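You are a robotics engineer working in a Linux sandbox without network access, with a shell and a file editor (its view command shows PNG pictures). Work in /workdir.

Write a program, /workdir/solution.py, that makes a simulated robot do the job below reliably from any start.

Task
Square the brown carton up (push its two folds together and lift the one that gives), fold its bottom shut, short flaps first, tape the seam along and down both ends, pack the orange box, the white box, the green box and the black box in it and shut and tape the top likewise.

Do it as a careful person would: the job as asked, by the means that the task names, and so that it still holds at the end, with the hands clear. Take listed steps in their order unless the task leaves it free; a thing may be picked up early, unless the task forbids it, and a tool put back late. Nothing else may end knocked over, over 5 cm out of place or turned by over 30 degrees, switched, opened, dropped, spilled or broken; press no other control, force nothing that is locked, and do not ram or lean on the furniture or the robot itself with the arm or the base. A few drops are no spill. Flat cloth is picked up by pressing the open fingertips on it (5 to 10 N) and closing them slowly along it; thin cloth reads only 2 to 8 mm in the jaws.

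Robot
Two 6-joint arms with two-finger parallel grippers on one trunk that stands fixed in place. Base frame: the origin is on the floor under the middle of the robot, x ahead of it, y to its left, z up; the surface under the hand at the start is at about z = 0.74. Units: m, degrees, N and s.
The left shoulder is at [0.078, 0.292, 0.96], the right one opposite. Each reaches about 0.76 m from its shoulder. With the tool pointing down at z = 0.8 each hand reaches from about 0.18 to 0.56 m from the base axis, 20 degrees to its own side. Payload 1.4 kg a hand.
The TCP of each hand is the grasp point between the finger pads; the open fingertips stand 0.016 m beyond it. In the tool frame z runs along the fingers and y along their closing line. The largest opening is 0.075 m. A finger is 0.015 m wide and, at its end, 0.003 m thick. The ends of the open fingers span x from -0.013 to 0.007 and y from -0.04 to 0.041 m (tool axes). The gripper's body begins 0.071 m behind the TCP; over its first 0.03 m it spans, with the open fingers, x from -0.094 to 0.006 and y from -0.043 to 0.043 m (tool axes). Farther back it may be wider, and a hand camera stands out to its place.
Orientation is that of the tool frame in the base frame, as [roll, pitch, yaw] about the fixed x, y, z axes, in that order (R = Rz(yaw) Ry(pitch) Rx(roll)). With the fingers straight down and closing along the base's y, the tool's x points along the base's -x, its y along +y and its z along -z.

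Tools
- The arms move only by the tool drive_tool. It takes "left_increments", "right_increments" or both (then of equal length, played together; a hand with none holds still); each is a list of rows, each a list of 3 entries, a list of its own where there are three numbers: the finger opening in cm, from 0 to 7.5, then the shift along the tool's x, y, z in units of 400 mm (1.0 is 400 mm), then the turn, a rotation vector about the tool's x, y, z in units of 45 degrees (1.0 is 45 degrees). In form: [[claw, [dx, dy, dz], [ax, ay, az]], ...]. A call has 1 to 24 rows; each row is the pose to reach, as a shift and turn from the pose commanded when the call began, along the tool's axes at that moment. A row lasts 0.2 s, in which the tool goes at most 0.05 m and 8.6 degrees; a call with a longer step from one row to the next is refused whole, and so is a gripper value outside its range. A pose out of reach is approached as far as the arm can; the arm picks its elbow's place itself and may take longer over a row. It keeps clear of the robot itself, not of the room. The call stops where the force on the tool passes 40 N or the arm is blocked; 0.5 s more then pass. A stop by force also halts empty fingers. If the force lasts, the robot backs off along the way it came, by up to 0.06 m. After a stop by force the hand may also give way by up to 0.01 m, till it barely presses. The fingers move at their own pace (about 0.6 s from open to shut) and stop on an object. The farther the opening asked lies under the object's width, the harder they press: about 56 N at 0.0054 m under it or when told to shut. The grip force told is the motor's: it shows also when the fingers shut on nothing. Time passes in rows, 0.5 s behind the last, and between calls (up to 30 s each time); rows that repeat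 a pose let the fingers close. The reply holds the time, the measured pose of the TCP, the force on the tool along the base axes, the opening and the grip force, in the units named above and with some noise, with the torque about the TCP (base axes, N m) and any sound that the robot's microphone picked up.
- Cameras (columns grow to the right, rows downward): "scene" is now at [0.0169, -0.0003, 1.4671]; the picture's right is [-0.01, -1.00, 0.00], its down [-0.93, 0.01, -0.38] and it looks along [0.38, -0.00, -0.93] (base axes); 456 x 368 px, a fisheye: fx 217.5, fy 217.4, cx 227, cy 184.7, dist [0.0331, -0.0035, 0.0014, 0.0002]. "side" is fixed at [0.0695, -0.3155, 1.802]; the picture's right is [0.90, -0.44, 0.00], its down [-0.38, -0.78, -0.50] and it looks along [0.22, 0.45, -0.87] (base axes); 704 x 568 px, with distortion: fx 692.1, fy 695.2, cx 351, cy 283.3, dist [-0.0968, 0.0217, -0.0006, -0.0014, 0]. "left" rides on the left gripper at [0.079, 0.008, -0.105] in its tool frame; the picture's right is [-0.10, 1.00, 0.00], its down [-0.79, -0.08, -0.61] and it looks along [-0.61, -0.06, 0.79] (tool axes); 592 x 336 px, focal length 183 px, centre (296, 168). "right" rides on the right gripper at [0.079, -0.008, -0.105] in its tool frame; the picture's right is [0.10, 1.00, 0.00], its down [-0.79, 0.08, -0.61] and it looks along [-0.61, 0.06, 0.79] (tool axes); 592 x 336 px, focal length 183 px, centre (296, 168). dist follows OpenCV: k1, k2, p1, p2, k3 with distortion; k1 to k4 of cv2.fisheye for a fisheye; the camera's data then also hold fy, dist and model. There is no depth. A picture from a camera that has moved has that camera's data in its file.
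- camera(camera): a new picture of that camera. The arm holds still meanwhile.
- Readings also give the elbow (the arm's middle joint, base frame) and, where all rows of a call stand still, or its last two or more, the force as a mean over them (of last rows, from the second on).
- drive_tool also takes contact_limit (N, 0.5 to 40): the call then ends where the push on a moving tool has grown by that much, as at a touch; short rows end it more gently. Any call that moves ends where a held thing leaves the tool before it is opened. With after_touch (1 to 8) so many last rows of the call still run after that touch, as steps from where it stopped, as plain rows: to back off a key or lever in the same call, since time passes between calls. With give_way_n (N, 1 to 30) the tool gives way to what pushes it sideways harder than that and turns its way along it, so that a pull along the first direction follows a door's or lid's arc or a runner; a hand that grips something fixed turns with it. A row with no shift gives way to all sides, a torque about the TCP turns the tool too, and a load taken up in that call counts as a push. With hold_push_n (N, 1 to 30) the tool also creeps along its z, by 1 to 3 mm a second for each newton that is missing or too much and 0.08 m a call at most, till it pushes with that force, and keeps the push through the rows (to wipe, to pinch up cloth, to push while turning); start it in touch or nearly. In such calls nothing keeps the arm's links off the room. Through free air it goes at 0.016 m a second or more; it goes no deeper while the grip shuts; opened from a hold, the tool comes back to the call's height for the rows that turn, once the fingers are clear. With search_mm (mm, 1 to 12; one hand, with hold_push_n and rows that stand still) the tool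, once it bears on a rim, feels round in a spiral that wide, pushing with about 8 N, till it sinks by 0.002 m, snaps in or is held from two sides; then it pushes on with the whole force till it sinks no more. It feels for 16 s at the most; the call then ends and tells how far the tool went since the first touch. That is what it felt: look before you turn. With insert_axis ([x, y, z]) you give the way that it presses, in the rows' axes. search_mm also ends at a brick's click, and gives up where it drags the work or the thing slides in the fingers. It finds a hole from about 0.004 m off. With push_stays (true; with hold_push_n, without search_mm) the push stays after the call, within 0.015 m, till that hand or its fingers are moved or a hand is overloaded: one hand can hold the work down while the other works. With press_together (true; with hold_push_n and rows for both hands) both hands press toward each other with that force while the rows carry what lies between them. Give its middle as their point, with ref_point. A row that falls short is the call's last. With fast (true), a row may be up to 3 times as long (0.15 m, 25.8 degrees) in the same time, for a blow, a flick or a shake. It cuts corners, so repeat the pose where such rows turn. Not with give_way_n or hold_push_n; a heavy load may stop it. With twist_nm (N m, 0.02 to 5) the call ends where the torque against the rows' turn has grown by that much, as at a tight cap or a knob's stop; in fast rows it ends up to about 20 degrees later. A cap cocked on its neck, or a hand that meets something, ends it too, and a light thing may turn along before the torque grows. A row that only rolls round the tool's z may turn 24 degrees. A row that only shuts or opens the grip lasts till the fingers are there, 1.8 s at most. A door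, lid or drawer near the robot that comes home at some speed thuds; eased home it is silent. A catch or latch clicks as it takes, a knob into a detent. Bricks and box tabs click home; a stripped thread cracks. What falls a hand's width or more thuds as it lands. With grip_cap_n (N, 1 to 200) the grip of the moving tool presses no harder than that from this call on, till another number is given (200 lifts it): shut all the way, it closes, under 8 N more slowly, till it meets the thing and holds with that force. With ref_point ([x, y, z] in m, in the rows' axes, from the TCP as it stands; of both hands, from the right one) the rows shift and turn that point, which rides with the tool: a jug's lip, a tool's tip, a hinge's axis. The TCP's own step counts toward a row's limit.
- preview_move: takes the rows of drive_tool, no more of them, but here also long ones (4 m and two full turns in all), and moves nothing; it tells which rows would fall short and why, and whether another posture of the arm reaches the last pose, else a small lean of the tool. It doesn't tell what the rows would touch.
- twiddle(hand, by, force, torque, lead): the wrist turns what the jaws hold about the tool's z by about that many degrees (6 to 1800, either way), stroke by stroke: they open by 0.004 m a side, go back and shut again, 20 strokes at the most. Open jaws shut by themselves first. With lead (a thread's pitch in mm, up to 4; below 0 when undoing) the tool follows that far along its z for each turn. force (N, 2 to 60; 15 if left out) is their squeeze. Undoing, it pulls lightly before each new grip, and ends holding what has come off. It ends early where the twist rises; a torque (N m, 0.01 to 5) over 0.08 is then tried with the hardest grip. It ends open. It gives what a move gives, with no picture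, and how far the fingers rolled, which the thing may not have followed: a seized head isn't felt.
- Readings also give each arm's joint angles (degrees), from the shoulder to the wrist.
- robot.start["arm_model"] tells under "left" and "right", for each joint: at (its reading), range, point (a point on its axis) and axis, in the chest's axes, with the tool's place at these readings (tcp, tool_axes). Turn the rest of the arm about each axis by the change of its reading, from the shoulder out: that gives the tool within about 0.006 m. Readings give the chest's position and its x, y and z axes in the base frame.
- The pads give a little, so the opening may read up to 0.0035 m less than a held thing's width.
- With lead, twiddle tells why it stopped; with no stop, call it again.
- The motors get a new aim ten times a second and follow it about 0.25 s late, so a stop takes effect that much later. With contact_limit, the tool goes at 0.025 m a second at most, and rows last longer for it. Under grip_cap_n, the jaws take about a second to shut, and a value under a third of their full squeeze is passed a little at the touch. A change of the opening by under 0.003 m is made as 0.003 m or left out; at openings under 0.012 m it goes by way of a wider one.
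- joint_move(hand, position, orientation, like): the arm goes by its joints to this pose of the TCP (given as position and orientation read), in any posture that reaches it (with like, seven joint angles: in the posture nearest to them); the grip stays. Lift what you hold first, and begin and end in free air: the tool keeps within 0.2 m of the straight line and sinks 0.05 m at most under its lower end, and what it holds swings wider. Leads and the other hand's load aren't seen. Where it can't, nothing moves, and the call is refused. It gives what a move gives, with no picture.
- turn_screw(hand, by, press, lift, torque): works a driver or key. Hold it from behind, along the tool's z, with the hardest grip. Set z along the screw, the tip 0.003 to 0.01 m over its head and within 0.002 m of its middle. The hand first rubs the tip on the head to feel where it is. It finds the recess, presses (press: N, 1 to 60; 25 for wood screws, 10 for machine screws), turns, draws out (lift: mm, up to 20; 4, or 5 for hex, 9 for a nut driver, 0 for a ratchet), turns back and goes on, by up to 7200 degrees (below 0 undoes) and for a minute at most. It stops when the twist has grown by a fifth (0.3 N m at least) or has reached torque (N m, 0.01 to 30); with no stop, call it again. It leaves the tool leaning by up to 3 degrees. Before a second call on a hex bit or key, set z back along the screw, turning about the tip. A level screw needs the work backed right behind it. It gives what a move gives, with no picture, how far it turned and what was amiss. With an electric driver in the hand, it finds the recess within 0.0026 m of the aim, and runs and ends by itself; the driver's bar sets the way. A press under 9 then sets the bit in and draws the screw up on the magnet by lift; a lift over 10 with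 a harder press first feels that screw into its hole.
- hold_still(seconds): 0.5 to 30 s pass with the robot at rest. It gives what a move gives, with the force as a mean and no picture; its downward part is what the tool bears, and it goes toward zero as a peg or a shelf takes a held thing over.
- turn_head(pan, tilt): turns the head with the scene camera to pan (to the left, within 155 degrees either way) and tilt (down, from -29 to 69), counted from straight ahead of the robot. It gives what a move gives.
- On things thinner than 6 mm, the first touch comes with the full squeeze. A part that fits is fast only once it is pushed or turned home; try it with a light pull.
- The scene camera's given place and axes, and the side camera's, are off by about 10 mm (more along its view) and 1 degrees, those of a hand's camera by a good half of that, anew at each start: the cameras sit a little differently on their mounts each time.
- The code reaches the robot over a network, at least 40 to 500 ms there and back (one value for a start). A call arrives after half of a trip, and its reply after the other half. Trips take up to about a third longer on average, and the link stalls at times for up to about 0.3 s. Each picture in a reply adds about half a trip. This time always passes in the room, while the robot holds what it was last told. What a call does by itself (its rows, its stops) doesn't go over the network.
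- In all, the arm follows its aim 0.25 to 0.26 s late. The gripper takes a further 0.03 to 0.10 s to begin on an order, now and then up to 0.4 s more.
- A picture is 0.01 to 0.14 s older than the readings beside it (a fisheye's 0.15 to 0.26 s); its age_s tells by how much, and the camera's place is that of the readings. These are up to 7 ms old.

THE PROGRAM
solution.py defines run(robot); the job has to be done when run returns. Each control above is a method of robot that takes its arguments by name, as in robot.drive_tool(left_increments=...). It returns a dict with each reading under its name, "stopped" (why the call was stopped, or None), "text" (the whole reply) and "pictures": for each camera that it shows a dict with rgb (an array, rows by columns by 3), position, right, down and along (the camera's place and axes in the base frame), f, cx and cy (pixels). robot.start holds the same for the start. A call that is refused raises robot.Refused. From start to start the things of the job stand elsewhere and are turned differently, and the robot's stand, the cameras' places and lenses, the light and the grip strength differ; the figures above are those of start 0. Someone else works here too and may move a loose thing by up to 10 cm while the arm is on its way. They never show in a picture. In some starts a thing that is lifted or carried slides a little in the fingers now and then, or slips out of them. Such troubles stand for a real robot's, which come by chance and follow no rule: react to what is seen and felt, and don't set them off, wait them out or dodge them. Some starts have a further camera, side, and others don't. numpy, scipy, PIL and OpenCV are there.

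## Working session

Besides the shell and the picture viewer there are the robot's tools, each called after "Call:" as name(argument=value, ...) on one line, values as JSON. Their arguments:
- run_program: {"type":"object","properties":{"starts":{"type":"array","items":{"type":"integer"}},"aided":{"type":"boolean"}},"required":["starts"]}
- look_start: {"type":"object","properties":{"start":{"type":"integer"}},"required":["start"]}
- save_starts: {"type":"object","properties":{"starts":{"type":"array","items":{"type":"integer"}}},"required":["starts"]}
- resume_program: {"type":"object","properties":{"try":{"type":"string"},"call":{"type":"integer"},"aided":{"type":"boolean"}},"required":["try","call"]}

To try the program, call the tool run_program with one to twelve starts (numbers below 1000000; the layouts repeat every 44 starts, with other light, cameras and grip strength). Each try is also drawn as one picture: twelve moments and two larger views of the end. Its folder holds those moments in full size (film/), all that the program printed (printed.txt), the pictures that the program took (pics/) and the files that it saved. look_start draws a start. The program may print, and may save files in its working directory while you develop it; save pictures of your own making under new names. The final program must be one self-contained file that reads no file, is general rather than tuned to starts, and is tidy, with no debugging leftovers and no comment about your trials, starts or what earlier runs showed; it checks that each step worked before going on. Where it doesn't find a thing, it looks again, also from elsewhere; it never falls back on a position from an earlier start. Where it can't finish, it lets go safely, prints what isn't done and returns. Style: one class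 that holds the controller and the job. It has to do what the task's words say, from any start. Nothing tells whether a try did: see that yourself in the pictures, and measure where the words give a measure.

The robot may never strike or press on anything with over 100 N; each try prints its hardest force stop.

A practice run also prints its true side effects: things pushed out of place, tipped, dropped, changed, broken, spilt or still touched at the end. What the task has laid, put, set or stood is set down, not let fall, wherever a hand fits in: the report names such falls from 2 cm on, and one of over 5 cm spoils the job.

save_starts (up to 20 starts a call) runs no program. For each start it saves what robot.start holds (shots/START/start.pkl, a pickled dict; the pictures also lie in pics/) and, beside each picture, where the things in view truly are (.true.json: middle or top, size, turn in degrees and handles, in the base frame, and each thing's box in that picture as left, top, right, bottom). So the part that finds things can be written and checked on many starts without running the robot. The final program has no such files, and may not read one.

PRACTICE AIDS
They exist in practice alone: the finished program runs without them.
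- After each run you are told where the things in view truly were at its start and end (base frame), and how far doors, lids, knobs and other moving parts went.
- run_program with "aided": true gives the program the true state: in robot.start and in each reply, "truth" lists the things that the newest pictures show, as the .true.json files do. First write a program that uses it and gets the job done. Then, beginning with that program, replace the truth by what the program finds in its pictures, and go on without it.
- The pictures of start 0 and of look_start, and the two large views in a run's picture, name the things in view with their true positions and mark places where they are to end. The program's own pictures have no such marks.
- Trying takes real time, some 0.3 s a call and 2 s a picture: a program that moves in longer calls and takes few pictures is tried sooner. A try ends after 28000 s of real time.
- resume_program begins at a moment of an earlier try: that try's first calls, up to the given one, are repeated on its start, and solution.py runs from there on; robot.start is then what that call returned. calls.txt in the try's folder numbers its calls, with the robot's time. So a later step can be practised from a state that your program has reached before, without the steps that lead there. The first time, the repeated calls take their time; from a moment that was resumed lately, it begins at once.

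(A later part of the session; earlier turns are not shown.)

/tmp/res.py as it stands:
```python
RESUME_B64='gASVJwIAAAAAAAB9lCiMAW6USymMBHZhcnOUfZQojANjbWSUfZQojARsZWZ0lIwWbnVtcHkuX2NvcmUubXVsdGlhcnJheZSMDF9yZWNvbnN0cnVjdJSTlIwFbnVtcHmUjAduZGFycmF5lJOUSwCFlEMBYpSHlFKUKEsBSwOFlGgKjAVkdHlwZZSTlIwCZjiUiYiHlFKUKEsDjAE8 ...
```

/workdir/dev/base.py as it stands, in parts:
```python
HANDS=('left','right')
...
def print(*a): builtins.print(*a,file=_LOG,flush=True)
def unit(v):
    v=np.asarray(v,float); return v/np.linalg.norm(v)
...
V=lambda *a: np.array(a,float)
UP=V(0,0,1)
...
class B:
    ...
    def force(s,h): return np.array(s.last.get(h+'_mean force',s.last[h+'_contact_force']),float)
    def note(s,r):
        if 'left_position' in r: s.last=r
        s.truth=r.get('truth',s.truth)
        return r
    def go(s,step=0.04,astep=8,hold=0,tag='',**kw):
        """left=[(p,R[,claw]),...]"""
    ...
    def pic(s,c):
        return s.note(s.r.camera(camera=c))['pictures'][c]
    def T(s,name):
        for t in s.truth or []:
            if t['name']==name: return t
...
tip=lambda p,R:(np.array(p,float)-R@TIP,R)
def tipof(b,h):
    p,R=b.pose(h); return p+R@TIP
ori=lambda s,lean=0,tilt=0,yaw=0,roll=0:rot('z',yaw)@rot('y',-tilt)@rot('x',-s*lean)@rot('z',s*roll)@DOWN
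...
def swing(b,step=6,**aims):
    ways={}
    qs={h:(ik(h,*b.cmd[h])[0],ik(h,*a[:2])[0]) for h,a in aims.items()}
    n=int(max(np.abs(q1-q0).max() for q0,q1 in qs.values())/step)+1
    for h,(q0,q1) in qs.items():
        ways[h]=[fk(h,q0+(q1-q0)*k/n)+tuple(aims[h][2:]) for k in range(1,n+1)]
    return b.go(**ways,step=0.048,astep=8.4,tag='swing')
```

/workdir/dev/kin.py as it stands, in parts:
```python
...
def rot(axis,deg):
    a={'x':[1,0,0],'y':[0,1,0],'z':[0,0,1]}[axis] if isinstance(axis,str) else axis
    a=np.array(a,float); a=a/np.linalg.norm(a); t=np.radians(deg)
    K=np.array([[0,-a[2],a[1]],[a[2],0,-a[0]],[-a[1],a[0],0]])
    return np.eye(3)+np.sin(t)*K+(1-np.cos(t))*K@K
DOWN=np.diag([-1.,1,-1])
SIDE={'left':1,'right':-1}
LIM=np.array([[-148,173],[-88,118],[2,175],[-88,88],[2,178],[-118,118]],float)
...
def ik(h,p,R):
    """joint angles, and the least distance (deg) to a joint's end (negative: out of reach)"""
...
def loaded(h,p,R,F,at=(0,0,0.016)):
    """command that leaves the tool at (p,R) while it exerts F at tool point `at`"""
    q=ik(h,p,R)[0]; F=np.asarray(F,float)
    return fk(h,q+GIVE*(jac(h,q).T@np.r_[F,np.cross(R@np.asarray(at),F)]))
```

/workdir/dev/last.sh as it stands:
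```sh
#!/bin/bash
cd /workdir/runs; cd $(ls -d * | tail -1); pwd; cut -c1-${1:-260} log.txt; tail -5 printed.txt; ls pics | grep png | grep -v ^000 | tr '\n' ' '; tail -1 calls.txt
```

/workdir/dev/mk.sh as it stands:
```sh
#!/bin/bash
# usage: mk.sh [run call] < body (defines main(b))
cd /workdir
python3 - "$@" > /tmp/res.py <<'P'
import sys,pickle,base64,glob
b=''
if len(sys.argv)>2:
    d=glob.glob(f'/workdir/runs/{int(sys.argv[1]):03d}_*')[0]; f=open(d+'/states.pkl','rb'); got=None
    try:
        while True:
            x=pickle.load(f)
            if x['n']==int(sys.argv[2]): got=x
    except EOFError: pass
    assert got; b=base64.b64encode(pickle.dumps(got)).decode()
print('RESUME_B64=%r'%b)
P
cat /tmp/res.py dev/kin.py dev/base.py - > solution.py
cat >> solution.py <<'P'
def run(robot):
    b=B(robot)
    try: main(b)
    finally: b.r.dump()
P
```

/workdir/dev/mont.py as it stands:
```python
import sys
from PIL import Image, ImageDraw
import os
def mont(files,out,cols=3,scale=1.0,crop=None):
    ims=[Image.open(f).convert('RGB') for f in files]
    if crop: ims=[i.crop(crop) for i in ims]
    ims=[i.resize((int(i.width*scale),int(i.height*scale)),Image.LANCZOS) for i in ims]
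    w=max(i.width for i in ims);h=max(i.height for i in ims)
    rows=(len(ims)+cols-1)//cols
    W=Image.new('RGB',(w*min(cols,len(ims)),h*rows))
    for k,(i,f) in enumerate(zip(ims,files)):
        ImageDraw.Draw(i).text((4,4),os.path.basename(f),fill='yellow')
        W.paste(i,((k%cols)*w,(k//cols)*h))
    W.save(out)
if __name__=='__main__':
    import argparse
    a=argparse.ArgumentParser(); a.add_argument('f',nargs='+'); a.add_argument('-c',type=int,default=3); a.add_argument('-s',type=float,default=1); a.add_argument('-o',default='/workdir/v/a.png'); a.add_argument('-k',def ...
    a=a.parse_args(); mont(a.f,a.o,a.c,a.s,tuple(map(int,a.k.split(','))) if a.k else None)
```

```bash
cd /workdir; dev/last.sh 330; cd runs/028*/pics; python3 /workdir/dev/mont.py $(ls *side.png | tail -4) -c 4 -s 0.75 -k 130,100,630,540
```

```text
/workdir/runs/028_start26
#48 90 l [0.4244 0.0607 0.9761] err [4.4 0.7 1.1] [ 0.5 -1.2  0.5] F [-2.9  1.1 -1.8] w 0.0025 52.7  
  TRUE  [0.29, 0.051, 0.877] yaw -92.0 tilt 87; back B=-9; back T=-1; back wall=91[0.424, 0.045, 0.884]; front B=0; inside[0.355, 0.05, 0.92] yaw -92.0 tilt None; left B=-0; left T=1; left wall=89[0.36, 0.145, 0.879]; right B=0; right T=0; right wall=89[0.354, -0.049, 0.882]
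#50 down l [0.4217 0.0616 0.9684] err [ 1.7  1.6 38.4] [0.8 1.6 0.3] F [-4.   1.7 -1.7] w 0.0025 52.8 stopped in row 4 (left hand): the force on the tool changed by as much 
  TRUE  [0.287, 0.053, 0.871] yaw -92.0 tilt 88; back B=-9; back T=-1; back wall=91[0.42, 0.047, 0.877]; front B=0; inside[0.352, 0.052, 0.913] yaw -92.0 tilt None; left B=-0; left T=1; left wall=89[0.357, 0.147, 0.872]; right B=0; right T=0; right wall=89[0.35, -0.047, 0.875]
#51 open l [0.4214 0.0629 0.9684] err [-0.3  1.3  0. ] [0.1 0.2 0. ] F [-1.4  0.6 -0.5] w 0.0396 0.0  
  TRUE  [0.29, 0.05, 0.851] yaw -91.0 tilt 90; back B=-8; back wall=90[0.424, 0.046, 0.851]; front B=0; front T=1; inside[0.357, 0.048, 0.891] yaw -91.0 tilt None; left B=-0; left T=1; left wall=90[0.359, 0.145, 0.851]; right B=0; right wall=90[0.354, -0.049, 0.851]
55 pre [0.337 0.154 0.945] [ 0.331 -0.058  0.94 ] [-0.3 -0.2  0.3] [-1.6 -2.2  0.4] [('right wall', 89.6), ('left wall', 89.6), ('back bottom', -8.1), ('back wall', 90.4)] [0.29, 0.05, 0.851] 90
56 (15, 1.5) [0.335 0.137 0.942] [ 0.331 -0.041  0.938] [-2.7  3.6  0.3] [-0.7 -2.5  1.4] [('right bottom', 6.8), ('left bottom', 9.6), ('right wall', 89.6), ('left wall', 89.6), ('back bottom', -8.1), ('back wall', 90.4)] [0.289, 0.048, 0.851] 90
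57 (30, 2.5) [0.335 0.126 0.938] [ 0.332 -0.034  0.932] [0.  5.1 3.6] [-2.2 -7.7  1.5] [('right bottom', 17.3), ('left bottom', 22.7), ('right wall', 89.6), ('left wall', 89.6), ('back bottom', -8.1), ('back wall', 90.4)] [0.29, 0.048, 0.851] 90
58 (45, 2.5) [0.335 0.114 0.931] [ 0.332 -0.021  0.926] [0.8 3.9 4.1] [-2.5 -6.9  3.3] [('right bottom', 40.0), ('left bottom', 39.9), ('right wall', 89.6), ('left wall', 89.6), ('back bottom', -8.1), ('back wall', 90.4)] [0.29, 0.048, 0.851] 90
59 (90, 2.5) [0.335 0.096 0.897] [ 0.332 -0.004  0.891] [-0.6  0.   4.8] [-2.8 -2.8  3.4] [('right bottom', 104.5), ('left bottom', 88.6), ('right wall', 89.6), ('left wall', 89.6), ('back bottom', -8.1), ('back wall', 90.4)] [0.29, 0.048, 0.851] 90
60 (120, 2.5) [0.336 0.102 0.87 ] [ 0.333 -0.007  0.866] [-0.1 -0.7  3.6] [-1.3  0.4  2.3] [('right bottom', 134.4), ('left bottom', 122.8), ('right wall', 89.6), ('left wall', 89.6), ('back wall', 90.4), ('back bottom', -8.1)] [0.29, 0.048, 0.851] 90
63 rel [0.339 0.113 0.927] [ 0.337 -0.015  0.926] [-0.4  0.2 -1.7] [-0.3  0.6 -0.1] [('right bottom', 77.3), ('left bottom', 70.8), ('right wall', 89.6), ('left wall', 89.6), ('back bottom', -8.1), ('back wall', 90.4)] [0.291, 0.048, 0.851] 90
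65 end [0.341 0.124 0.996] [ 0.341 -0.026  0.994] [-0.3 -0.8 -2.2] [-0.8  0.5 -1.7] [('right bottom', 77.3), ('left bottom', 70.8), ('back bottom', -8.1), ('right wall', 89.6), ('left wall', 89.6), ('back wall', 90.4)] [0.291, 0.048, 0.851] 90
061_side.png 070_side.png 076_side.png 084_side.png 089_side.png 65 137.8 s camera
```

View /workdir/v/a.png

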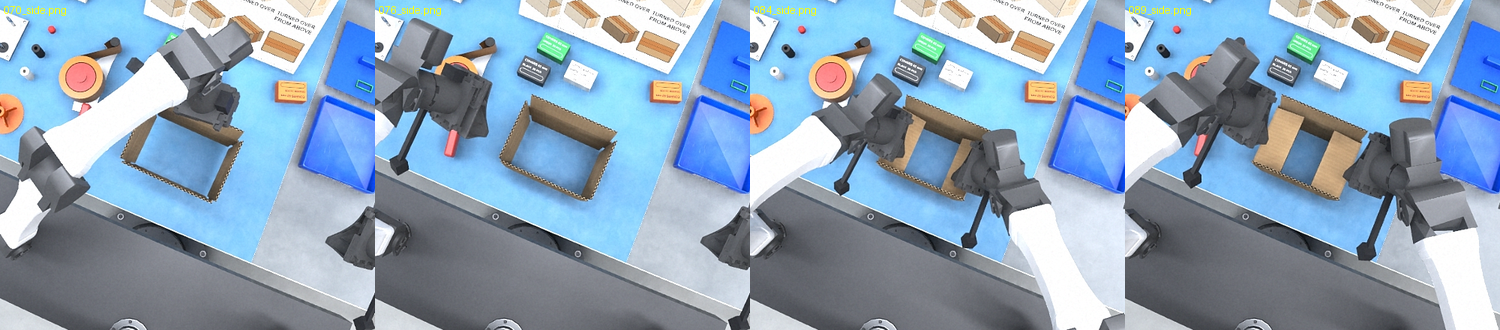

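```bash
cd /workdir
cat >> dev/base.py <<'E'
def way(ps): return {h:[p[h] for p in ps] for h in ps[0]}
def show(b,t,hands=HANDS):
    c=b.T('brown carton') or {}
    print(b.r.n,t,*[f"{h[0]}{tipof(b,h).round(3)} F{b.force(h).round(1)}" for h in hands],' '.join(sorted(f"{x['name'][13:].replace(' flap','').replace(' bottom','B').replace(' top','T')}={x['now']:.0f}" for x in b.truth if 'now' in x and abs(x['now'])>2 and 'left wall' not in x['name'] and 'back wall' not in x['name'])),c.get('centre'),c.get('yaw'),c.get('tilt'))
E
dev/mk.sh 28 65 <<'E'
def main(b):
    b.verbose=False
    b.pic('side')
    f=V(*b.T('brown carton back bottom flap')['centre'])
    R=lambda tilt,yaw=0:rot('z',yaw)@rot('y',-tilt)@rot('x',-20)@rot('z',-90)@DOWN
    p=V(f[0],f[1],0.945); z=R(0)[:,2]
    swing(b,right=(V(0.3,-0.25,0.98),ori(-1,45)))
    swing(b,left=(p-0.055*z,R(0),5)); b.go(left=(p,R(0)),step=0.02,hold=1); b.go(left=(p,R(0),0),hold=1); show(b,'grasp')
    b.go(left=[(p+V(-0.003,0,0.02),R(-9)),(V(0.39,0.12,0.965),R(-9,45)),(V(0.36,0.167,0.965),R(-9,90))],step=0.02,astep=6,hold=1); b.pic('side'); show(b,'turn')
    b.go(left=(V(0.36,0.167,0.942),R(-7,90)),step=0.008,hold=1); show(b,'down')
    b.go(left=b.cmd['left']+(4,),hold=1); b.go(left=(b.cmd['left'][0]-0.05*R(0,90)[:,2],R(0,90)))
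    swing(b,left=(V(0.35,0.23,1.0),ori(1,40)))
    b.pic('side'); show(b,'free')
    l=V(*b.T('brown carton back wall')['centre']); r=V(*b.T('brown carton')['centre'])
    c=(l+r)/2; u=unit(l-r); yaw=np.degrees(np.arctan2(-u[0],u[1])); fw=np.cross(u,UP); print(c,yaw)
    if abs(yaw)>15 or c[2]>0.86: return
    b.c=c; b.u=u
    def F(a,f,r=0.05,off=0.003):
        t=np.radians(a); out={}
        for h,s in SIDE.items():
            n=s*u*np.cos(t)+UP*np.sin(t); d=-s*u*np.sin(t)+UP*np.cos(t)
            q=V(c[0],c[1],0.897)+s*0.066*u+r*d+off*n
            out[h]=loaded(h,*tip(q,ori(s,42,0,yaw)),-f*n)+(0,)
        return out
    b.go(**way([F(0,0,0.09,0.04),F(0,0,0.05,0.03),F(0,0,0.05,0.012)]),step=0.02,hold=1,tag='pre'); show(b,'pre')
    for grp in ([(0,0),(10,2)],[(20,4)],[(30,4)],[(45,4)],[(60,4),(75,4)],[(90,6)]):
        b.go(**way([F(a,f) for a,f in grp]),step=0.007,hold=1); show(b,grp[-1])
    b.pic('side'); b.r.hold_still(seconds=3)
    b.go(**way([F(a,0) for a in (90,75,60,45,30)]),step=0.01,hold=1); show(b,'rel')
    b.go(**way([F(30,0,0.08,0.06)]),hold=1,tag='rel'); b.pic('side'); show(b,'end')
E
```

```text
(no output)
```

Call:
resume_program(try="028_start26", call=65, aided=true)

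```text
start 26: the program ran to its end; ended at 182 s after 24 calls; force stops 3, the hardest at 47 N; side effects: none; picture: runs/029_start26/film.png
truly, at the start (base frame, m): orange box middle [0.62, -0.148, 0.757], turned 109.0 degrees; brown carton inside top [0.333, 0.078, 0.808], turned -89.0 degrees; white box middle [0.574, 0.067, 0.757], turned -93.0 degrees; green box middle [0.615, 0.157, 0.757], turned -96.0 degrees; black box middle [0.54, 0.18, 0.757], turned -93.0 degrees; brown carton back bottom flap middle [0.295, -0.052, 0.75], turned to 0.0 degrees (shut 90.0, open 0.0); brown carton back wall middle [0.374, -0.051, 0.75], turned to 178.0 degrees (shut 90.0, open 0.0); brown carton front bottom flap middle [0.294, 0.078, 0.742], turned to 0.0 degrees (shut 90.0, open 0.0); brown carton left bottom flap middle [0.298, 0.108, 0.748], turned to 0.0 degrees (shut 90.0, open 0.0); red tape gun middle [0.409, 0.329, 0.769], turned 10.0 degrees; brown carton back top flap middle [0.453, -0.051, 0.75], turned to 0.0 degrees (shut 90.0, open 0.0); brown carton left wall middle [0.373, 0.109, 0.748], turned to 2.0 degrees (shut 90.0, open 0.0); brown carton left top flap middle [0.447, 0.109, 0.748], turned to 0.0 degrees (shut 90.0, open 0.0); brown carton front top flap middle [0.452, 0.079, 0.742], turned to 0.0 degrees (shut 90.0, open 0.0); white guide roller middle [0.405, 0.485, 0.762], turned -90.0 degrees; roll hub middle [0.29, 0.505, 0.756], turned -90.0 degrees
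truly, at the end (base frame, m): brown carton middle [0.333, 0.042, 0.851], turned -7.0 degrees; orange box middle [0.62, -0.148, 0.757], turned 109.0 degrees; brown carton inside top [0.341, 0.108, 0.891], turned -7.0 degrees; white box middle [0.574, 0.067, 0.757], turned -93.0 degrees; green box middle [0.615, 0.157, 0.757], turned -96.0 degrees; black box middle [0.54, 0.18, 0.757], turned -93.0 degrees; brown carton front bottom flap middle [0.333, 0.043, 0.93], turned to 1.4 degrees (shut 90.0, open 0.0); brown carton back bottom flap middle [0.353, 0.173, 0.93], turned to 1.6 degrees (shut 90.0, open 0.0); brown carton left bottom flap middle [0.278, 0.115, 0.904], turned to 70.6 degrees (shut 90.0, open 0.0); brown carton right bottom flap middle [0.407, 0.101, 0.901], turned to 77.1 degrees (shut 90.0, open 0.0); brown carton back wall middle [0.353, 0.174, 0.851], turned to 91.9 degrees (shut 90.0, open 0.0); brown carton left wall middle [0.247, 0.12, 0.851], turned to 88.1 degrees (shut 90.0, open 0.0); brown carton right wall middle [0.439, 0.096, 0.851], turned to 88.1 degrees (shut 90.0, open 0.0); brown carton front top flap middle [0.333, 0.041, 0.773], turned to -0.7 degrees (shut 90.0, open 0.0); brown carton back top flap middle [0.353, 0.173, 0.773], turned to 1.5 degrees (shut 90.0, open 0.0); brown carton left top flap middle [0.247, 0.12, 0.777], turned to 1.0 degrees (shut 90.0, open 0.0)
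truly, parts that move: brown carton back bottom flap turns from 90 (shut) to 0 (open) degrees: 0 at the start, -23.8 to 11.8 on the way, 1.6 at the end; brown carton back wall turns from 90 (shut) to 0 (open) degrees: 178 at the start, 45 to 178 on the way, 91.9 at the end; brown carton front bottom flap turns from 90 (shut) to 0 (open) degrees: 0 at the start, 0 to 7.9 on the way, 1.4 at the end; brown carton left bottom flap turns from 90 (shut) to 0 (open) degrees: 0 at the start, 0 to 123.2 on the way, 70.6 at the end; brown carton back top flap turns from 90 (shut) to 0 (open) degrees: 0 at the start, -3.7 to 1.6 on the way, 1.5 at the end; brown carton left wall turns from 90 (shut) to 0 (open) degrees: 2 at the start, 2 to 135.1 on the way, 88.1 at the end; brown carton left top flap turns from 90 (shut) to 0 (open) degrees: 0 at the start, 0 to 1 on the way, 1 at the end; brown carton front top flap turns from 90 (shut) to 0 (open) degrees: 0 at the start, -0.7 to 6.2 on the way, -0.7 at the end
```

```bash
cd /workdir; dev/last.sh 330; cd runs/029*/pics; python3 /workdir/dev/mont.py $(ls *side.png | tail -4) -c 4 -s 0.75 -k 130,100,630,540
```

```text
/workdir/runs/029_start26
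70 grasp l[0.425 0.038 0.929] F[ 1.9 -0.9  1.6] r[ 0.302 -0.242  0.966] F[0.  0.  0.3] leftB=71 right wall=90 rightB=77 [0.294, 0.051, 0.851] -93.0 90
!! unreachable left [ 31.  47.  41.  89.  68. -56.] -0.6
72 turn l[0.363 0.167 0.949] F[ 2.3 -0.5 -0.1] r[ 0.302 -0.241  0.966] F[-0.1  0.2  0. ] backB=-9 leftB=71 right wall=89 rightB=77 [0.339, 0.029, 0.873] -4.0 90
73 down l[0.363 0.169 0.929] F[-0.4  2.   1.3] r[ 0.302 -0.241  0.966] F[ 1.   0.9 -0.5] backB=-7 leftB=71 right wall=87 rightB=77 [0.337, 0.034, 0.854] -3.0 90
77 free l[0.351 0.225 0.984] F[-3.2 -0.7 -0.8] r[ 0.302 -0.241  0.966] F[-0.2 -0.3  0.7] backB=-7 leftB=71 right wall=87 rightB=77 [0.333, 0.035, 0.851] -3.0 90
[0.3405 0.1015 0.851 ] -6.434739151036702
78 pre l[0.345 0.182 0.944] F[2.4 0.9 0. ] r[0.327 0.022 0.946] F[-1.1 -1.4  0. ] backB=-7 leftB=71 right wall=87 rightB=77 [0.333, 0.035, 0.851] -3.0 90
79 (10, 2) l[0.344 0.165 0.945] F[3.2 2.9 1.6] r[0.329 0.039 0.945] F[-2.1 -3.5  0.2] frontB=4 leftB=71 right wall=88 rightB=77 [0.333, 0.032, 0.851] -4.0 89
80 (20, 4) l[0.342 0.158 0.943] F[2.9 8.8 1.2] r[0.33  0.046 0.941] F[-3.3 -9.4  1.2] backB=11 frontB=8 leftB=71 right wall=89 rightB=77 [0.334, 0.034, 0.851] -5.0 90
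81 (30, 4) l[0.342 0.157 0.936] F[ 2.5 14.   6.1] r[0.33  0.044 0.932] F[ -2.8 -13.9   4. ] backB=12 frontB=8 leftB=71 right wall=89 rightB=77 [0.333, 0.033, 0.851] -5.0 90
82 (45, 4) l[0.341 0.157 0.926] F[ 3.8 21.2 13. ] r[0.328 0.042 0.917] F[ -3.1 -20.4   8.7] backB=12 frontB=8 frontT=3 leftB=71 right wall=89 rightB=77 [0.333, 0.031, 0.851] -5.0 90
83 (75, 4) l[0.34  0.16  0.894] F[ 0.7 12.2  7.3] r[0.324 0.035 0.898] F[  0.8 -10.3   9.3] backT=-4 frontT=6 leftB=71 right wall=89 rightB=77 [0.333, 0.028, 0.851] -5.0 90
84 (90, 6) l[0.342 0.17  0.894] F[0.8 5.6 4.4] r[0.324 0.042 0.898] F[-0.7 -8.3 11.2] leftB=71 right wall=89 rightB=77 [0.334, 0.036, 0.851] -5.0 90
87 rel l[0.342 0.17  0.893] F[0.4 7.7 9.3] r[0.324 0.043 0.898] F[ -0.4 -10.3  11.6] leftB=71 right wall=89 rightB=77 [0.333, 0.036, 0.851] -5.0 90
89 end l[0.347 0.18  0.99 ] F[-2.7 -0.4 -0.6] r[0.334 0.028 0.988] F[ 0.5 -0.3 -1.4] leftB=71 right wall=88 rightB=77 [0.333, 0.042, 0.851] -7.0 90
090_side.png 091_side.png 099_side.png 104_side.png 114_side.png 118_side.png 89 182.2 s camera
```

View /workdir/v/a.png

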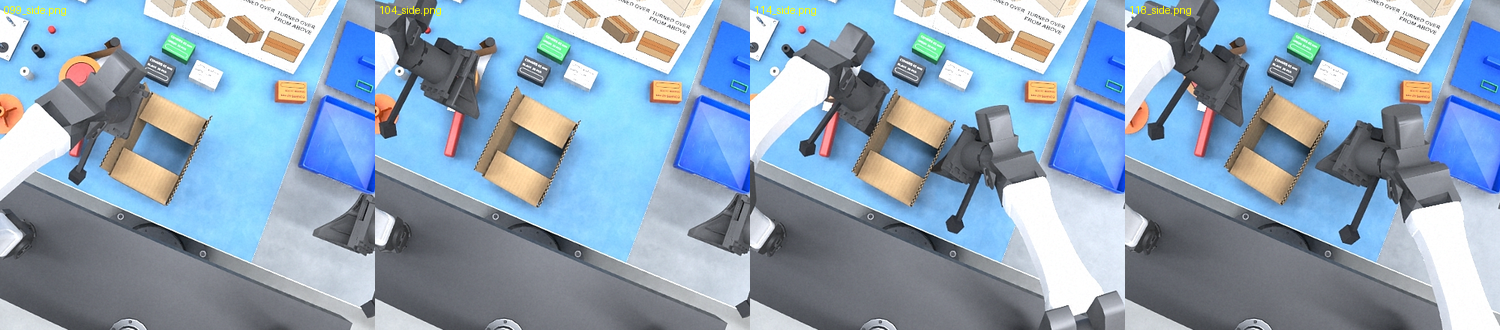

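```bash
cd /workdir
dev/mk.sh 28 65 <<'E'
def main(b):
    b.verbose=False
    b.pic('side')
    l,r=[V(*b.T(f'brown carton {h} wall')['centre']) for h in HANDS]
    c=(l+r)/2; u=unit(l-r); yaw=np.degrees(np.arctan2(-u[0],u[1])); fw=np.cross(u,UP)
    def F(a,f,r=0.05,off=0.003):
        t=np.radians(a); out={}
        for h,s in SIDE.items():
            n=s*u*np.cos(t)+UP*np.sin(t); d=-s*u*np.sin(t)+UP*np.cos(t)
            q=V(c[0],c[1],0.892)+s*0.096*u+r*d+off*n-0.02*fw
            out[h]=loaded(h,*tip(q,ori(s,np.interp(a,[100,135,165],[28,15,0]),15,yaw)),-f*n)+(0,)
        return out
    b.go(**way([F(60,0)]),step=0.02,hold=1,tag='pre'); show(b,'pre')
    for grp in ([(75,0),(90,1),(105,2),(120,2.5)],[(135,3)],[(150,3.5)],[(165,4)]):
        b.go(**way([F(a,f) for a,f in grp]),step=0.007,hold=1); show(b,grp[-1])
    b.pic('side')
    b.go(**way([F(a,0) for a in (150,135,120,105,90,75,60)]),step=0.012,hold=1); show(b,'rel')
    for T in (10,30):
        b.go(**way([F(a,f) for a,f in [(75,0),(90,1),(105,2),(120,2.5),(135,3),(150,3.5),(165,4)]]),step=0.012,hold=1); show(b,'in')
        b.r.hold_still(seconds=T)
        b.go(**way([F(a,0) for a in (150,135,120,105,90,75,60)]),step=0.012,hold=1); show(b,('rel',T))
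    b.note(b.r.hold_still(seconds=10)); show(b,'wait')
    b.go(**way([F(45,0,0.09,0.06)]),hold=1,tag='rel'); b.pic('side'); show(b,'end')
E
```

```text
(no output)
```

Call:
resume_program(try="028_start26", call=65, aided=true)

```text
start 26: the program ran to its end; ended at 221 s after 17 calls; force stops 0; side effects: none; picture: runs/030_start26/film.png
truly, at the start (base frame, m): orange box middle [0.62, -0.148, 0.757], turned 109.0 degrees; brown carton inside top [0.333, 0.078, 0.808], turned -89.0 degrees; white box middle [0.574, 0.067, 0.757], turned -93.0 degrees; green box middle [0.615, 0.157, 0.757], turned -96.0 degrees; black box middle [0.54, 0.18, 0.757], turned -93.0 degrees; brown carton back bottom flap middle [0.295, -0.052, 0.75], turned to 0.0 degrees (shut 90.0, open 0.0); brown carton back wall middle [0.374, -0.051, 0.75], turned to 178.0 degrees (shut 90.0, open 0.0); brown carton front bottom flap middle [0.294, 0.078, 0.742], turned to 0.0 degrees (shut 90.0, open 0.0); brown carton left bottom flap middle [0.298, 0.108, 0.748], turned to 0.0 degrees (shut 90.0, open 0.0); red tape gun middle [0.409, 0.329, 0.769], turned 10.0 degrees; brown carton back top flap middle [0.453, -0.051, 0.75], turned to 0.0 degrees (shut 90.0, open 0.0); brown carton left wall middle [0.373, 0.109, 0.748], turned to 2.0 degrees (shut 90.0, open 0.0); brown carton left top flap middle [0.447, 0.109, 0.748], turned to 0.0 degrees (shut 90.0, open 0.0); brown carton front top flap middle [0.452, 0.079, 0.742], turned to 0.0 degrees (shut 90.0, open 0.0); white guide roller middle [0.405, 0.485, 0.762], turned -90.0 degrees; roll hub middle [0.29, 0.505, 0.756], turned -90.0 degrees
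truly, at the end (base frame, m): brown carton middle [0.291, 0.045, 0.851], turned -92.0 degrees; orange box middle [0.62, -0.148, 0.757], turned 109.0 degrees; brown carton inside top [0.358, 0.043, 0.891], turned -92.0 degrees; white box middle [0.574, 0.067, 0.757], turned -93.0 degrees; green box middle [0.615, 0.157, 0.757], turned -96.0 degrees; black box middle [0.54, 0.18, 0.757], turned -93.0 degrees; brown carton right bottom flap middle [0.357, -0.022, 0.888], turned to 98.3 degrees (shut 90.0, open 0.0); brown carton front bottom flap middle [0.291, 0.045, 0.93], turned to 0.2 degrees (shut 90.0, open 0.0); brown carton left bottom flap middle [0.359, 0.106, 0.889], turned to 97.9 degrees (shut 90.0, open 0.0); brown carton back bottom flap middle [0.429, 0.039, 0.93], turned to -8.1 degrees (shut 90.0, open 0.0); brown carton right wall middle [0.355, -0.055, 0.851], turned to 89.0 degrees (shut 90.0, open 0.0); brown carton left wall middle [0.361, 0.139, 0.851], turned to 89.0 degrees (shut 90.0, open 0.0); brown carton back wall middle [0.425, 0.039, 0.851], turned to 91.0 degrees (shut 90.0, open 0.0); brown carton right top flap middle [0.355, -0.055, 0.777], turned to 0.0 degrees (shut 90.0, open 0.0); brown carton left top flap middle [0.361, 0.138, 0.777], turned to 0.9 degrees (shut 90.0, open 0.0); brown carton front top flap middle [0.291, 0.045, 0.773], turned to -0.1 degrees (shut 90.0, open 0.0)
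truly, parts that move: brown carton back bottom flap turns from 90 (shut) to 0 (open) degrees: 0 at the start, -8.1 to 0 on the way, -8.1 at the end; brown carton back wall turns from 90 (shut) to 0 (open) degrees: 178 at the start, 90.4 to 178 on the way, 91 at the end; brown carton front bottom flap turns from 90 (shut) to 0 (open) degrees: 0 at the start, 0 to 0.2 on the way, 0.2 at the end; brown carton left bottom flap turns from 90 (shut) to 0 (open) degrees: 0 at the start, 0 to 161.3 on the way, 97.9 at the end; brown carton back top flap turns from 90 (shut) to 0 (open) degrees: 0 at the start, 0 to 0 on the way, 0 at the end; brown carton left wall turns from 90 (shut) to 0 (open) degrees: 2 at the start, 2 to 89.6 on the way, 89 at the end; brown carton left top flap turns from 90 (shut) to 0 (open) degrees: 0 at the start, 0 to 1 on the way, 0.9 at the end; brown carton front top flap turns from 90 (shut) to 0 (open) degrees: 0 at the start, -0.2 to 0 on the way, -0.1 at the end
```

```bash
cd /workdir; dev/last.sh 330
```

```text
/workdir/runs/030_start26
67 pre l[0.335 0.103 0.921] F[-0.2  0.1  1. ] r[ 0.335 -0.011  0.917] F[ 0.3 -0.5  2.4] backB=-8 leftB=71 right wall=90 rightB=77 [0.291, 0.048, 0.851] -91.0 90
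68 (120, 2.5) l[0.333 0.099 0.871] F[-1.1  0.2  2.1] r[ 0.335 -0.005  0.867] F[-1.2  0.7  1.9] backB=-8 leftB=121 right wall=90 rightB=133 [0.291, 0.048, 0.851] -91.0 90
69 (135, 3) l[0.334 0.108 0.859] F[-1.5 -0.6  2. ] r[ 0.335 -0.014  0.856] F[-1.6 -0.7  0.8] backB=-8 leftB=138 right wall=90 rightB=149 [0.291, 0.048, 0.851] -91.0 90
70 (150, 3.5) l[0.334 0.119 0.85 ] F[-1.1 -2.1  0.6] r[ 0.334 -0.02   0.85 ] F[-1.1  1.9  4.1] backB=-8 leftB=154 right wall=90 rightB=156 [0.291, 0.048, 0.852] -91.0 90
71 (165, 4) l[0.334 0.126 0.846] F[ 0.1 -5.1  3.8] r[ 0.335 -0.025  0.846] F[-1.3  4.6  6.8] backB=-8 leftB=161 right wall=90 rightB=161 [0.291, 0.048, 0.851] -91.0 90
73 rel l[0.338 0.104 0.918] F[-0.4 -0.2 -1.2] r[ 0.339 -0.008  0.915] F[-0.3  0.6 -1.4] backB=-8 leftB=91 right wall=90 rightB=93 [0.291, 0.046, 0.851] -91.0 90
74 in l[0.333 0.123 0.846] F[-1.8 -5.   6. ] r[ 0.334 -0.027  0.846] F[-1.4  4.5  5.2] backB=-8 leftB=160 right wall=90 rightB=161 [0.291, 0.046, 0.851] -91.0 90
76 ('rel', 10) l[0.338 0.104 0.918] F[ 0.6 -0.4 -2. ] r[ 0.339 -0.008  0.915] F[ 0.6  0.3 -1.7] backB=-8 leftB=97 right wall=89 rightB=98 [0.291, 0.046, 0.851] -91.0 90
77 in l[0.334 0.124 0.847] F[-2.2 -5.   6.2] r[ 0.334 -0.028  0.845] F[-1.9  3.6  5.3] backB=-8 leftB=161 right wall=89 rightB=162 [0.291, 0.046, 0.851] -91.0 90
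79 ('rel', 30) l[0.338 0.104 0.918] F[ 0.  -0.9 -2.1] r[ 0.338 -0.008  0.915] F[ 1.   1.  -1.7] backB=-8 leftB=98 right wall=89 rightB=98 [0.291, 0.045, 0.851] -92.0 90
80 wait l[0.338 0.104 0.919] F[ 0.3 -0.5 -1.1] r[ 0.339 -0.008  0.916] F[ 0.1  0.5 -1. ] backB=-8 leftB=98 right wall=89 rightB=98 [0.291, 0.045, 0.851] -92.0 90
82 end l[0.339 0.122 0.997] F[-1.8  0.1 -1.6] r[ 0.341 -0.028  0.993] F[-1.   0.1 -1.8] backB=-8 leftB=98 right wall=89 rightB=98 [0.291, 0.045, 0.851] -92.0 90
091_side.png 092_side.png 099_side.png 113_side.png 82 220.9 s camera
```

```bash
cd /workdir
dev/mk.sh 30 82 <<'E'
def main(b):
    b.verbose=False
    b.pic('side')
    f=V(*b.T('brown carton back bottom flap')['centre'])
    R=lambda tilt,yaw=0:rot('z',yaw)@rot('y',-tilt)@rot('x',-20)@rot('z',-90)@DOWN
    p=V(f[0],f[1]+0.005,0.945); z=R(0)[:,2]
    swing(b,right=(V(0.3,-0.25,0.98),ori(-1,45)))
    swing(b,left=(p-0.055*z,R(0),5)); b.go(left=(p,R(0)),step=0.02,hold=1); b.go(left=(p,R(0),0),hold=1); show(b,'grasp')
    b.go(left=[(p+V(-0.01,0.02,0.018),R(-6)),(V(0.39,0.12,0.965),R(-9,45)),(V(0.37,0.167,0.965),R(-9,93))],step=0.02,astep=6,hold=1); b.pic('side'); show(b,'turn')
    b.go(left=(V(0.37,0.167,0.94),R(-7,93)),step=0.008,hold=1); show(b,'down')
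    b.go(left=b.cmd['left']+(4,),hold=1); b.go(left=(b.cmd['left'][0]-0.05*R(0,90)[:,2],R(0,90)))
    swing(b,left=(V(0.35,0.23,1.0),ori(1,40)))
    b.pic('side'); show(b,'free')
    l=V(*b.T('brown carton back wall')['centre']); r=V(*b.T('brown carton')['centre'])
    c=(l+r)/2; yaw=b.T('brown carton')['yaw']; u=rot('z',yaw)@V(0,1,0); fw=np.cross(u,UP); print(c,yaw)
    if abs(yaw)>15 or c[2]>0.86: return
    b.c=c; b.u=u
    def F(a,f,r=0.05,off=0.003):
        t=np.radians(a); out={}
        for h,s in SIDE.items():
            n=s*u*np.cos(t)+UP*np.sin(t); d=-s*u*np.sin(t)+UP*np.cos(t)
            q=V(c[0],c[1],0.897)+s*0.066*u+r*d+off*n
            out[h]=loaded(h,*tip(q,ori(s,42,0,yaw)),-f*n)+(0,)
        return out
    b.go(**way([F(0,0,0.09,0.04),F(0,0,0.05,0.03),F(0,0,0.05,0.012)]),step=0.02,hold=1,tag='pre'); show(b,'pre')
    for grp in ([(0,0),(10,2),(20,2)],[(30,3),(45,3.5)],[(60,4),(75,5)],[(90,6)],[(95,8)]):
        b.go(**way([F(a,f) for a,f in grp]),step=0.007,hold=1); show(b,grp[-1])
    b.pic('side'); b.r.hold_still(seconds=8)
    b.go(**way([F(a,0) for a in (90,75,60,45,30)]),step=0.01,hold=1); show(b,'rel')
    b.go(**way([F(30,0,0.08,0.06)]),hold=1,tag='rel'); b.pic('side'); show(b,'end')
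E
```

```text
(no output)
```

Call:
resume_program(try="030_start26", call=82, aided=true)

```text
start 26: the program ran to its end; ended at 271 s after 23 calls; force stops 0; side effects: none; picture: runs/031_start26/film.png
truly, at the start (base frame, m): orange box middle [0.62, -0.148, 0.757], turned 109.0 degrees; brown carton inside top [0.333, 0.078, 0.808], turned -89.0 degrees; white box middle [0.574, 0.067, 0.757], turned -93.0 degrees; green box middle [0.615, 0.157, 0.757], turned -96.0 degrees; black box middle [0.54, 0.18, 0.757], turned -93.0 degrees; brown carton back bottom flap middle [0.295, -0.052, 0.75], turned to 0.0 degrees (shut 90.0, open 0.0); brown carton back wall middle [0.374, -0.051, 0.75], turned to 178.0 degrees (shut 90.0, open 0.0); brown carton front bottom flap middle [0.294, 0.078, 0.742], turned to 0.0 degrees (shut 90.0, open 0.0); brown carton left bottom flap middle [0.298, 0.108, 0.748], turned to 0.0 degrees (shut 90.0, open 0.0); red tape gun middle [0.409, 0.329, 0.769], turned 10.0 degrees; brown carton back top flap middle [0.453, -0.051, 0.75], turned to 0.0 degrees (shut 90.0, open 0.0); brown carton left wall middle [0.373, 0.109, 0.748], turned to 2.0 degrees (shut 90.0, open 0.0); brown carton left top flap middle [0.447, 0.109, 0.748], turned to 0.0 degrees (shut 90.0, open 0.0); brown carton front top flap middle [0.452, 0.079, 0.742], turned to 0.0 degrees (shut 90.0, open 0.0); white guide roller middle [0.405, 0.485, 0.762], turned -90.0 degrees; roll hub middle [0.29, 0.505, 0.756], turned -90.0 degrees
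truly, at the end (base frame, m): brown carton middle [0.357, 0.054, 0.851], turned 1.0 degrees; orange box middle [0.62, -0.148, 0.757], turned 109.0 degrees; brown carton inside top [0.356, 0.121, 0.891], turned 1.0 degrees; white box middle [0.574, 0.067, 0.757], turned -93.0 degrees; green box middle [0.615, 0.157, 0.757], turned -96.0 degrees; black box middle [0.54, 0.18, 0.757], turned -93.0 degrees; brown carton front bottom flap middle [0.357, 0.056, 0.93], turned to 2.5 degrees (shut 90.0, open 0.0); brown carton back bottom flap middle [0.36, 0.163, 0.918], turned to 50.4 degrees (shut 90.0, open 0.0); brown carton left bottom flap middle [0.294, 0.119, 0.888], turned to 97.8 degrees (shut 90.0, open 0.0); brown carton right bottom flap middle [0.422, 0.124, 0.888], turned to 98.1 degrees (shut 90.0, open 0.0); brown carton back wall middle [0.36, 0.188, 0.851], turned to 92.5 degrees (shut 90.0, open 0.0); brown carton left wall middle [0.261, 0.119, 0.851], turned to 87.5 degrees (shut 90.0, open 0.0); brown carton right wall middle [0.455, 0.123, 0.851], turned to 87.5 degrees (shut 90.0, open 0.0); brown carton front top flap middle [0.357, 0.054, 0.773], turned to -0.5 degrees (shut 90.0, open 0.0); brown carton back top flap middle [0.36, 0.182, 0.772], turned to 9.1 degrees (shut 90.0, open 0.0); brown carton left top flap middle [0.262, 0.119, 0.776], turned to 1.1 degrees (shut 90.0, open 0.0)
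truly, parts that move: brown carton back bottom flap turns from 90 (shut) to 0 (open) degrees: 0 at the start, -8.9 to 90.6 on the way, 50.4 at the end; brown carton back wall turns from 90 (shut) to 0 (open) degrees: 178 at the start, 90.4 to 178 on the way, 92.5 at the end; brown carton front bottom flap turns from 90 (shut) to 0 (open) degrees: 0 at the start, 0 to 15 on the way, 2.5 at the end; brown carton left bottom flap turns from 90 (shut) to 0 (open) degrees: 0 at the start, 0 to 161.3 on the way, 97.8 at the end; brown carton back top flap turns from 90 (shut) to 0 (open) degrees: 0 at the start, -0.1 to 20.4 on the way, 9.1 at the end; brown carton left wall turns from 90 (shut) to 0 (open) degrees: 2 at the start, 2 to 89.6 on the way, 87.5 at the end; brown carton left top flap turns from 90 (shut) to 0 (open) degrees: 0 at the start, 0 to 1.1 on the way, 1.1 at the end; brown carton front top flap turns from 90 (shut) to 0 (open) degrees: 0 at the start, -6.1 to 1.6 on the way, -0.5 at the end
```

```bash
cd /workdir; dev/last.sh 330; cd runs/031*/pics; python3 /workdir/dev/mont.py $(ls *side.png | tail -3) -c 3 -s 0.9 -k 130,100,630,540
```

```text
/workdir/runs/031_start26
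87 grasp l[0.426 0.036 0.931] F[-2.1  1.3  0.2] r[ 0.302 -0.241  0.966] F[-0.4  0.2  0.4] leftB=98 right wall=89 rightB=98 [0.295, 0.047, 0.851] -93.0 90
89 turn l[0.372 0.168 0.948] F[ 2.7 -1.6  0.5] r[ 0.302 -0.241  0.966] F[-0.2  0.7 -0.2] backB=-9 leftB=98 right wall=89 rightB=98 [0.359, 0.028, 0.871] -1.0 90
90 down l[0.372 0.168 0.93 ] F[-4.   1.1 14.8] r[ 0.302 -0.241  0.966] F[ 0.   0.1 -0.1] backB=-8 leftB=98 right wall=87 rightB=98 [0.356, 0.03, 0.854] 0.0 90
94 free l[0.352 0.224 0.985] F[-2.7 -0.7 -1.3] r[ 0.302 -0.241  0.966] F[-0.9 -0.2  0.8] backB=-8 leftB=98 right wall=87 rightB=98 [0.354, 0.03, 0.851] 0.0 90
[0.3575 0.097  0.851 ] 0.0
95 pre l[0.355 0.179 0.945] F[ 2.6  1.3 -0.2] r[0.354 0.016 0.944] F[-2.1 -1.2  0.3] backB=-8 leftB=98 right wall=87 rightB=98 [0.354, 0.03, 0.851] 0.0 90
96 (20, 2) l[0.353 0.154 0.943] F[0.4 4.4 0.5] r[0.355 0.04  0.941] F[-3.1 -6.3  1.3] backB=11 frontB=8 leftB=98 right wall=87 rightB=98 [0.354, 0.03, 0.851] 0.0 90
97 (45, 3.5) l[0.353 0.139 0.931] F[-1.   7.4  3.2] r[0.353 0.051 0.925] F[ -2.4 -12.    4.2] backB=41 backT=6 frontB=15 frontT=-3 leftB=98 right wall=87 rightB=98 [0.354, 0.037, 0.851] 0.0 90
98 (75, 5) l[0.353 0.125 0.907] F[-0.7  5.4  5.1] r[0.351 0.06  0.898] F[-1.1 -7.3  6.8] backB=79 backT=17 frontB=3 frontT=-3 leftB=98 right wall=87 rightB=98 [0.354, 0.052, 0.851] 0.0 91
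99 (90, 6) l[0.353 0.123 0.894] F[-0.8  3.2  4.3] r[0.35  0.065 0.895] F[  2.8 -14.1  20.2] backB=91 backT=20 frontB=3 frontT=-6 leftB=98 right wall=87 rightB=98 [0.354, 0.057, 0.851] 0.0 92
100 (95, 8) l[0.353 0.123 0.892] F[ 0.5  6.6 13.9] r[0.349 0.065 0.894] F[  1.  -15.8  23. ] backB=91 backT=20 frontB=3 frontT=-6 leftB=98 right wall=87 rightB=98 [0.354, 0.057, 0.851] 0.0 92
103 rel l[0.356 0.142 0.939] F[ 1.1 -0.9 -0.8] r[0.361 0.053 0.936] F[2.6 1.7 0.2] backB=50 backT=10 frontB=3 leftB=98 right wall=88 rightB=98 [0.357, 0.058, 0.854] 1.0 92
105 end l[0.357 0.178 0.992] F[-0.1 -0.3 -1.7] r[0.362 0.016 0.99 ] F[-0.1 -0.5 -2.2] backB=50 backT=9 frontB=2 leftB=98 right wall=88 rightB=98 [0.357, 0.054, 0.851] 1.0 90
114_side.png 115_side.png 122_side.png 127_side.png 136_side.png 141_side.png 105 270.8 s camera
```

View /workdir/v/a.png

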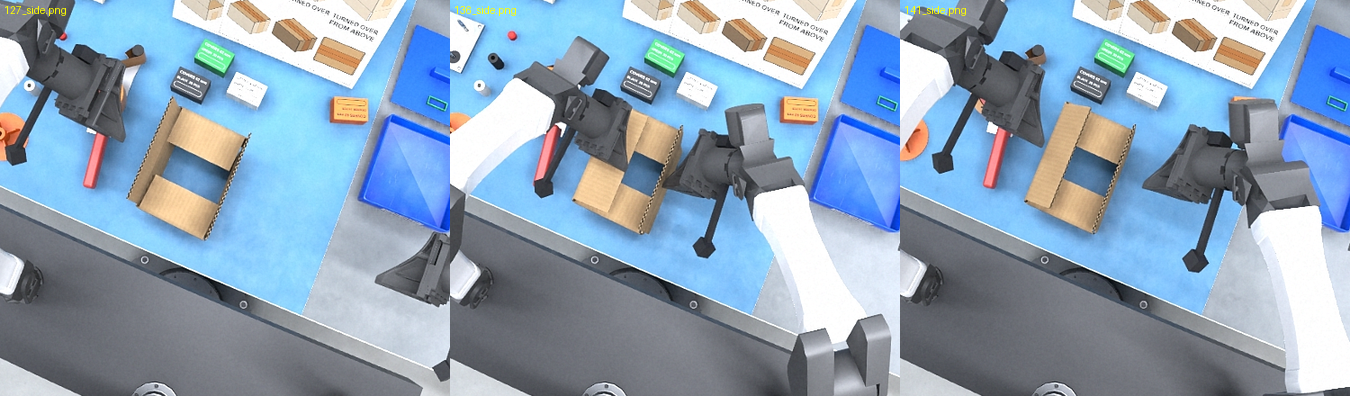

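```bash
cd /workdir
cat > /tmp/e.py <<'E'
import sys; sys.path.insert(0,'/workdir/dev')
from kin import *
V=lambda *a:np.array(a,float)
G0=np.array([[0,0,-1],[-1,0,0],[0,1,0]],float).T
def tool(roller,lam,beta,ug=-0.06,yaw=0):
    G=rot('z',yaw)@rot('y',lam)@G0
    return roller+G@(V(ug,-0.017,0)-V(0.1415,-0.0505,0)),G@rot('y',-beta)@DOWN
for yc in (0.06,0.10,0.14):
 for beta in (15,25,35,45):
  for top in (0.899,):
   for xc in (0.33,0.39):
    out=[]
    for dx,dz,lam in [(-0.11,-0.045,-20),(-0.11,-0.045,0),(-0.1,0.012,-10),(0,0.012,0),(0.1,0.012,0),(0.11,-0.04,20),(0.16,-0.05,0),(0.11,-0.04,45)]:
        q,m=ik('left',*tool(V(xc+dx,yc,top+dz),lam,beta)); j=np.argmin(np.minimum(q-LIM[:,0],LIM[:,1]-q))+1
        out.append(f'{m:4.0f}/{j}')
    print(yc,beta,top,xc,*out)
E
python3 /tmp/e.py
```

```text
0.06 15 0.899 0.33  -31/6  -36/6  -33/6  -20/6  -10/6   -9/6   -6/6  -19/4
0.06 15 0.899 0.39  -22/6  -27/6  -23/6  -14/6   -6/6   -4/6   -2/6  -68/4
0.06 25 0.899 0.33  -29/6  -25/6  -25/6   -7/6    2/6    5/6    5/6  -47/4
0.06 25 0.899 0.39  -16/6  -14/6  -14/6   -1/6    5/6  -13/4    8/6 -106/4
0.06 35 0.899 0.33  -31/6  -19/6  -22/6   -2/6    6/6   -2/4    9/6  -77/4
0.06 35 0.899 0.39  -15/6   -8/6  -10/6    3/6    9/6  -27/4   11/6 -135/4
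0.06 45 0.899 0.33  -35/6  -18/6  -23/6   -1/6    7/6  -21/4   10/6 -104/4
0.06 45 0.899 0.39  -17/6   -7/6  -10/6    4/6    5/4  -51/4    8/4 -162/4
0.1 15 0.899 0.33  -19/6  -13/6  -14/6    3/6   10/6   12/5   13/6  -37/4
0.1 15 0.899 0.39   -5/6   -2/6   -3/6    8/6   13/6   -1/4   13/5  -81/4
0.1 25 0.899 0.33  -16/6   -2/6   -5/6   11/6   16/6    0/4   18/6  -51/4
0.1 25 0.899 0.39    1/6    7/6    5/6   14/6   17/4  -23/4   19/6 -109/4
0.1 35 0.899 0.33  -19/6    0/6   -5/6   12/6   15/4  -11/4   18/6  -77/4
0.1 35 0.899 0.39   -0/6    8/6    6/6   15/6    8/4  -30/4   12/4 -135/4
0.1 45 0.899 0.33  -27/6   -2/6   -9/6   11/6    8/4  -26/4   16/4 -102/4
0.1 45 0.899 0.39   -4/6    7/6    3/6   10/4   -0/4  -51/4    3/4 -160/4
0.14 15 0.899 0.33    1/4    9/4   -3/4   10/4   10/4   -8/4   13/5  -49/4
0.14 15 0.899 0.39   12/5   13/5   12/4   11/4    6/4  -32/4   10/4  -89/4
0.14 25 0.899 0.33    3/4   10/4   -0/4    8/4    8/4  -12/4   17/4  -55/4
0.14 25 0.899 0.39   22/5   18/4   12/4    9/4    3/4  -32/4    7/4 -113/4
0.14 35 0.899 0.33    9/4    9/4    2/4    6/4    4/4  -19/4   13/4  -79/4
0.14 35 0.899 0.39   26/4   16/4   11/4    6/4   -2/4  -35/4    3/4 -137/4
0.14 45 0.899 0.33    4/6    8/4    3/4    3/4    0/4  -35/4    9/4 -102/4
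0.14 45 0.899 0.39   19/6   13/4    9/4    2/4   -7/4  -53/4   -3/4 -160/4
```

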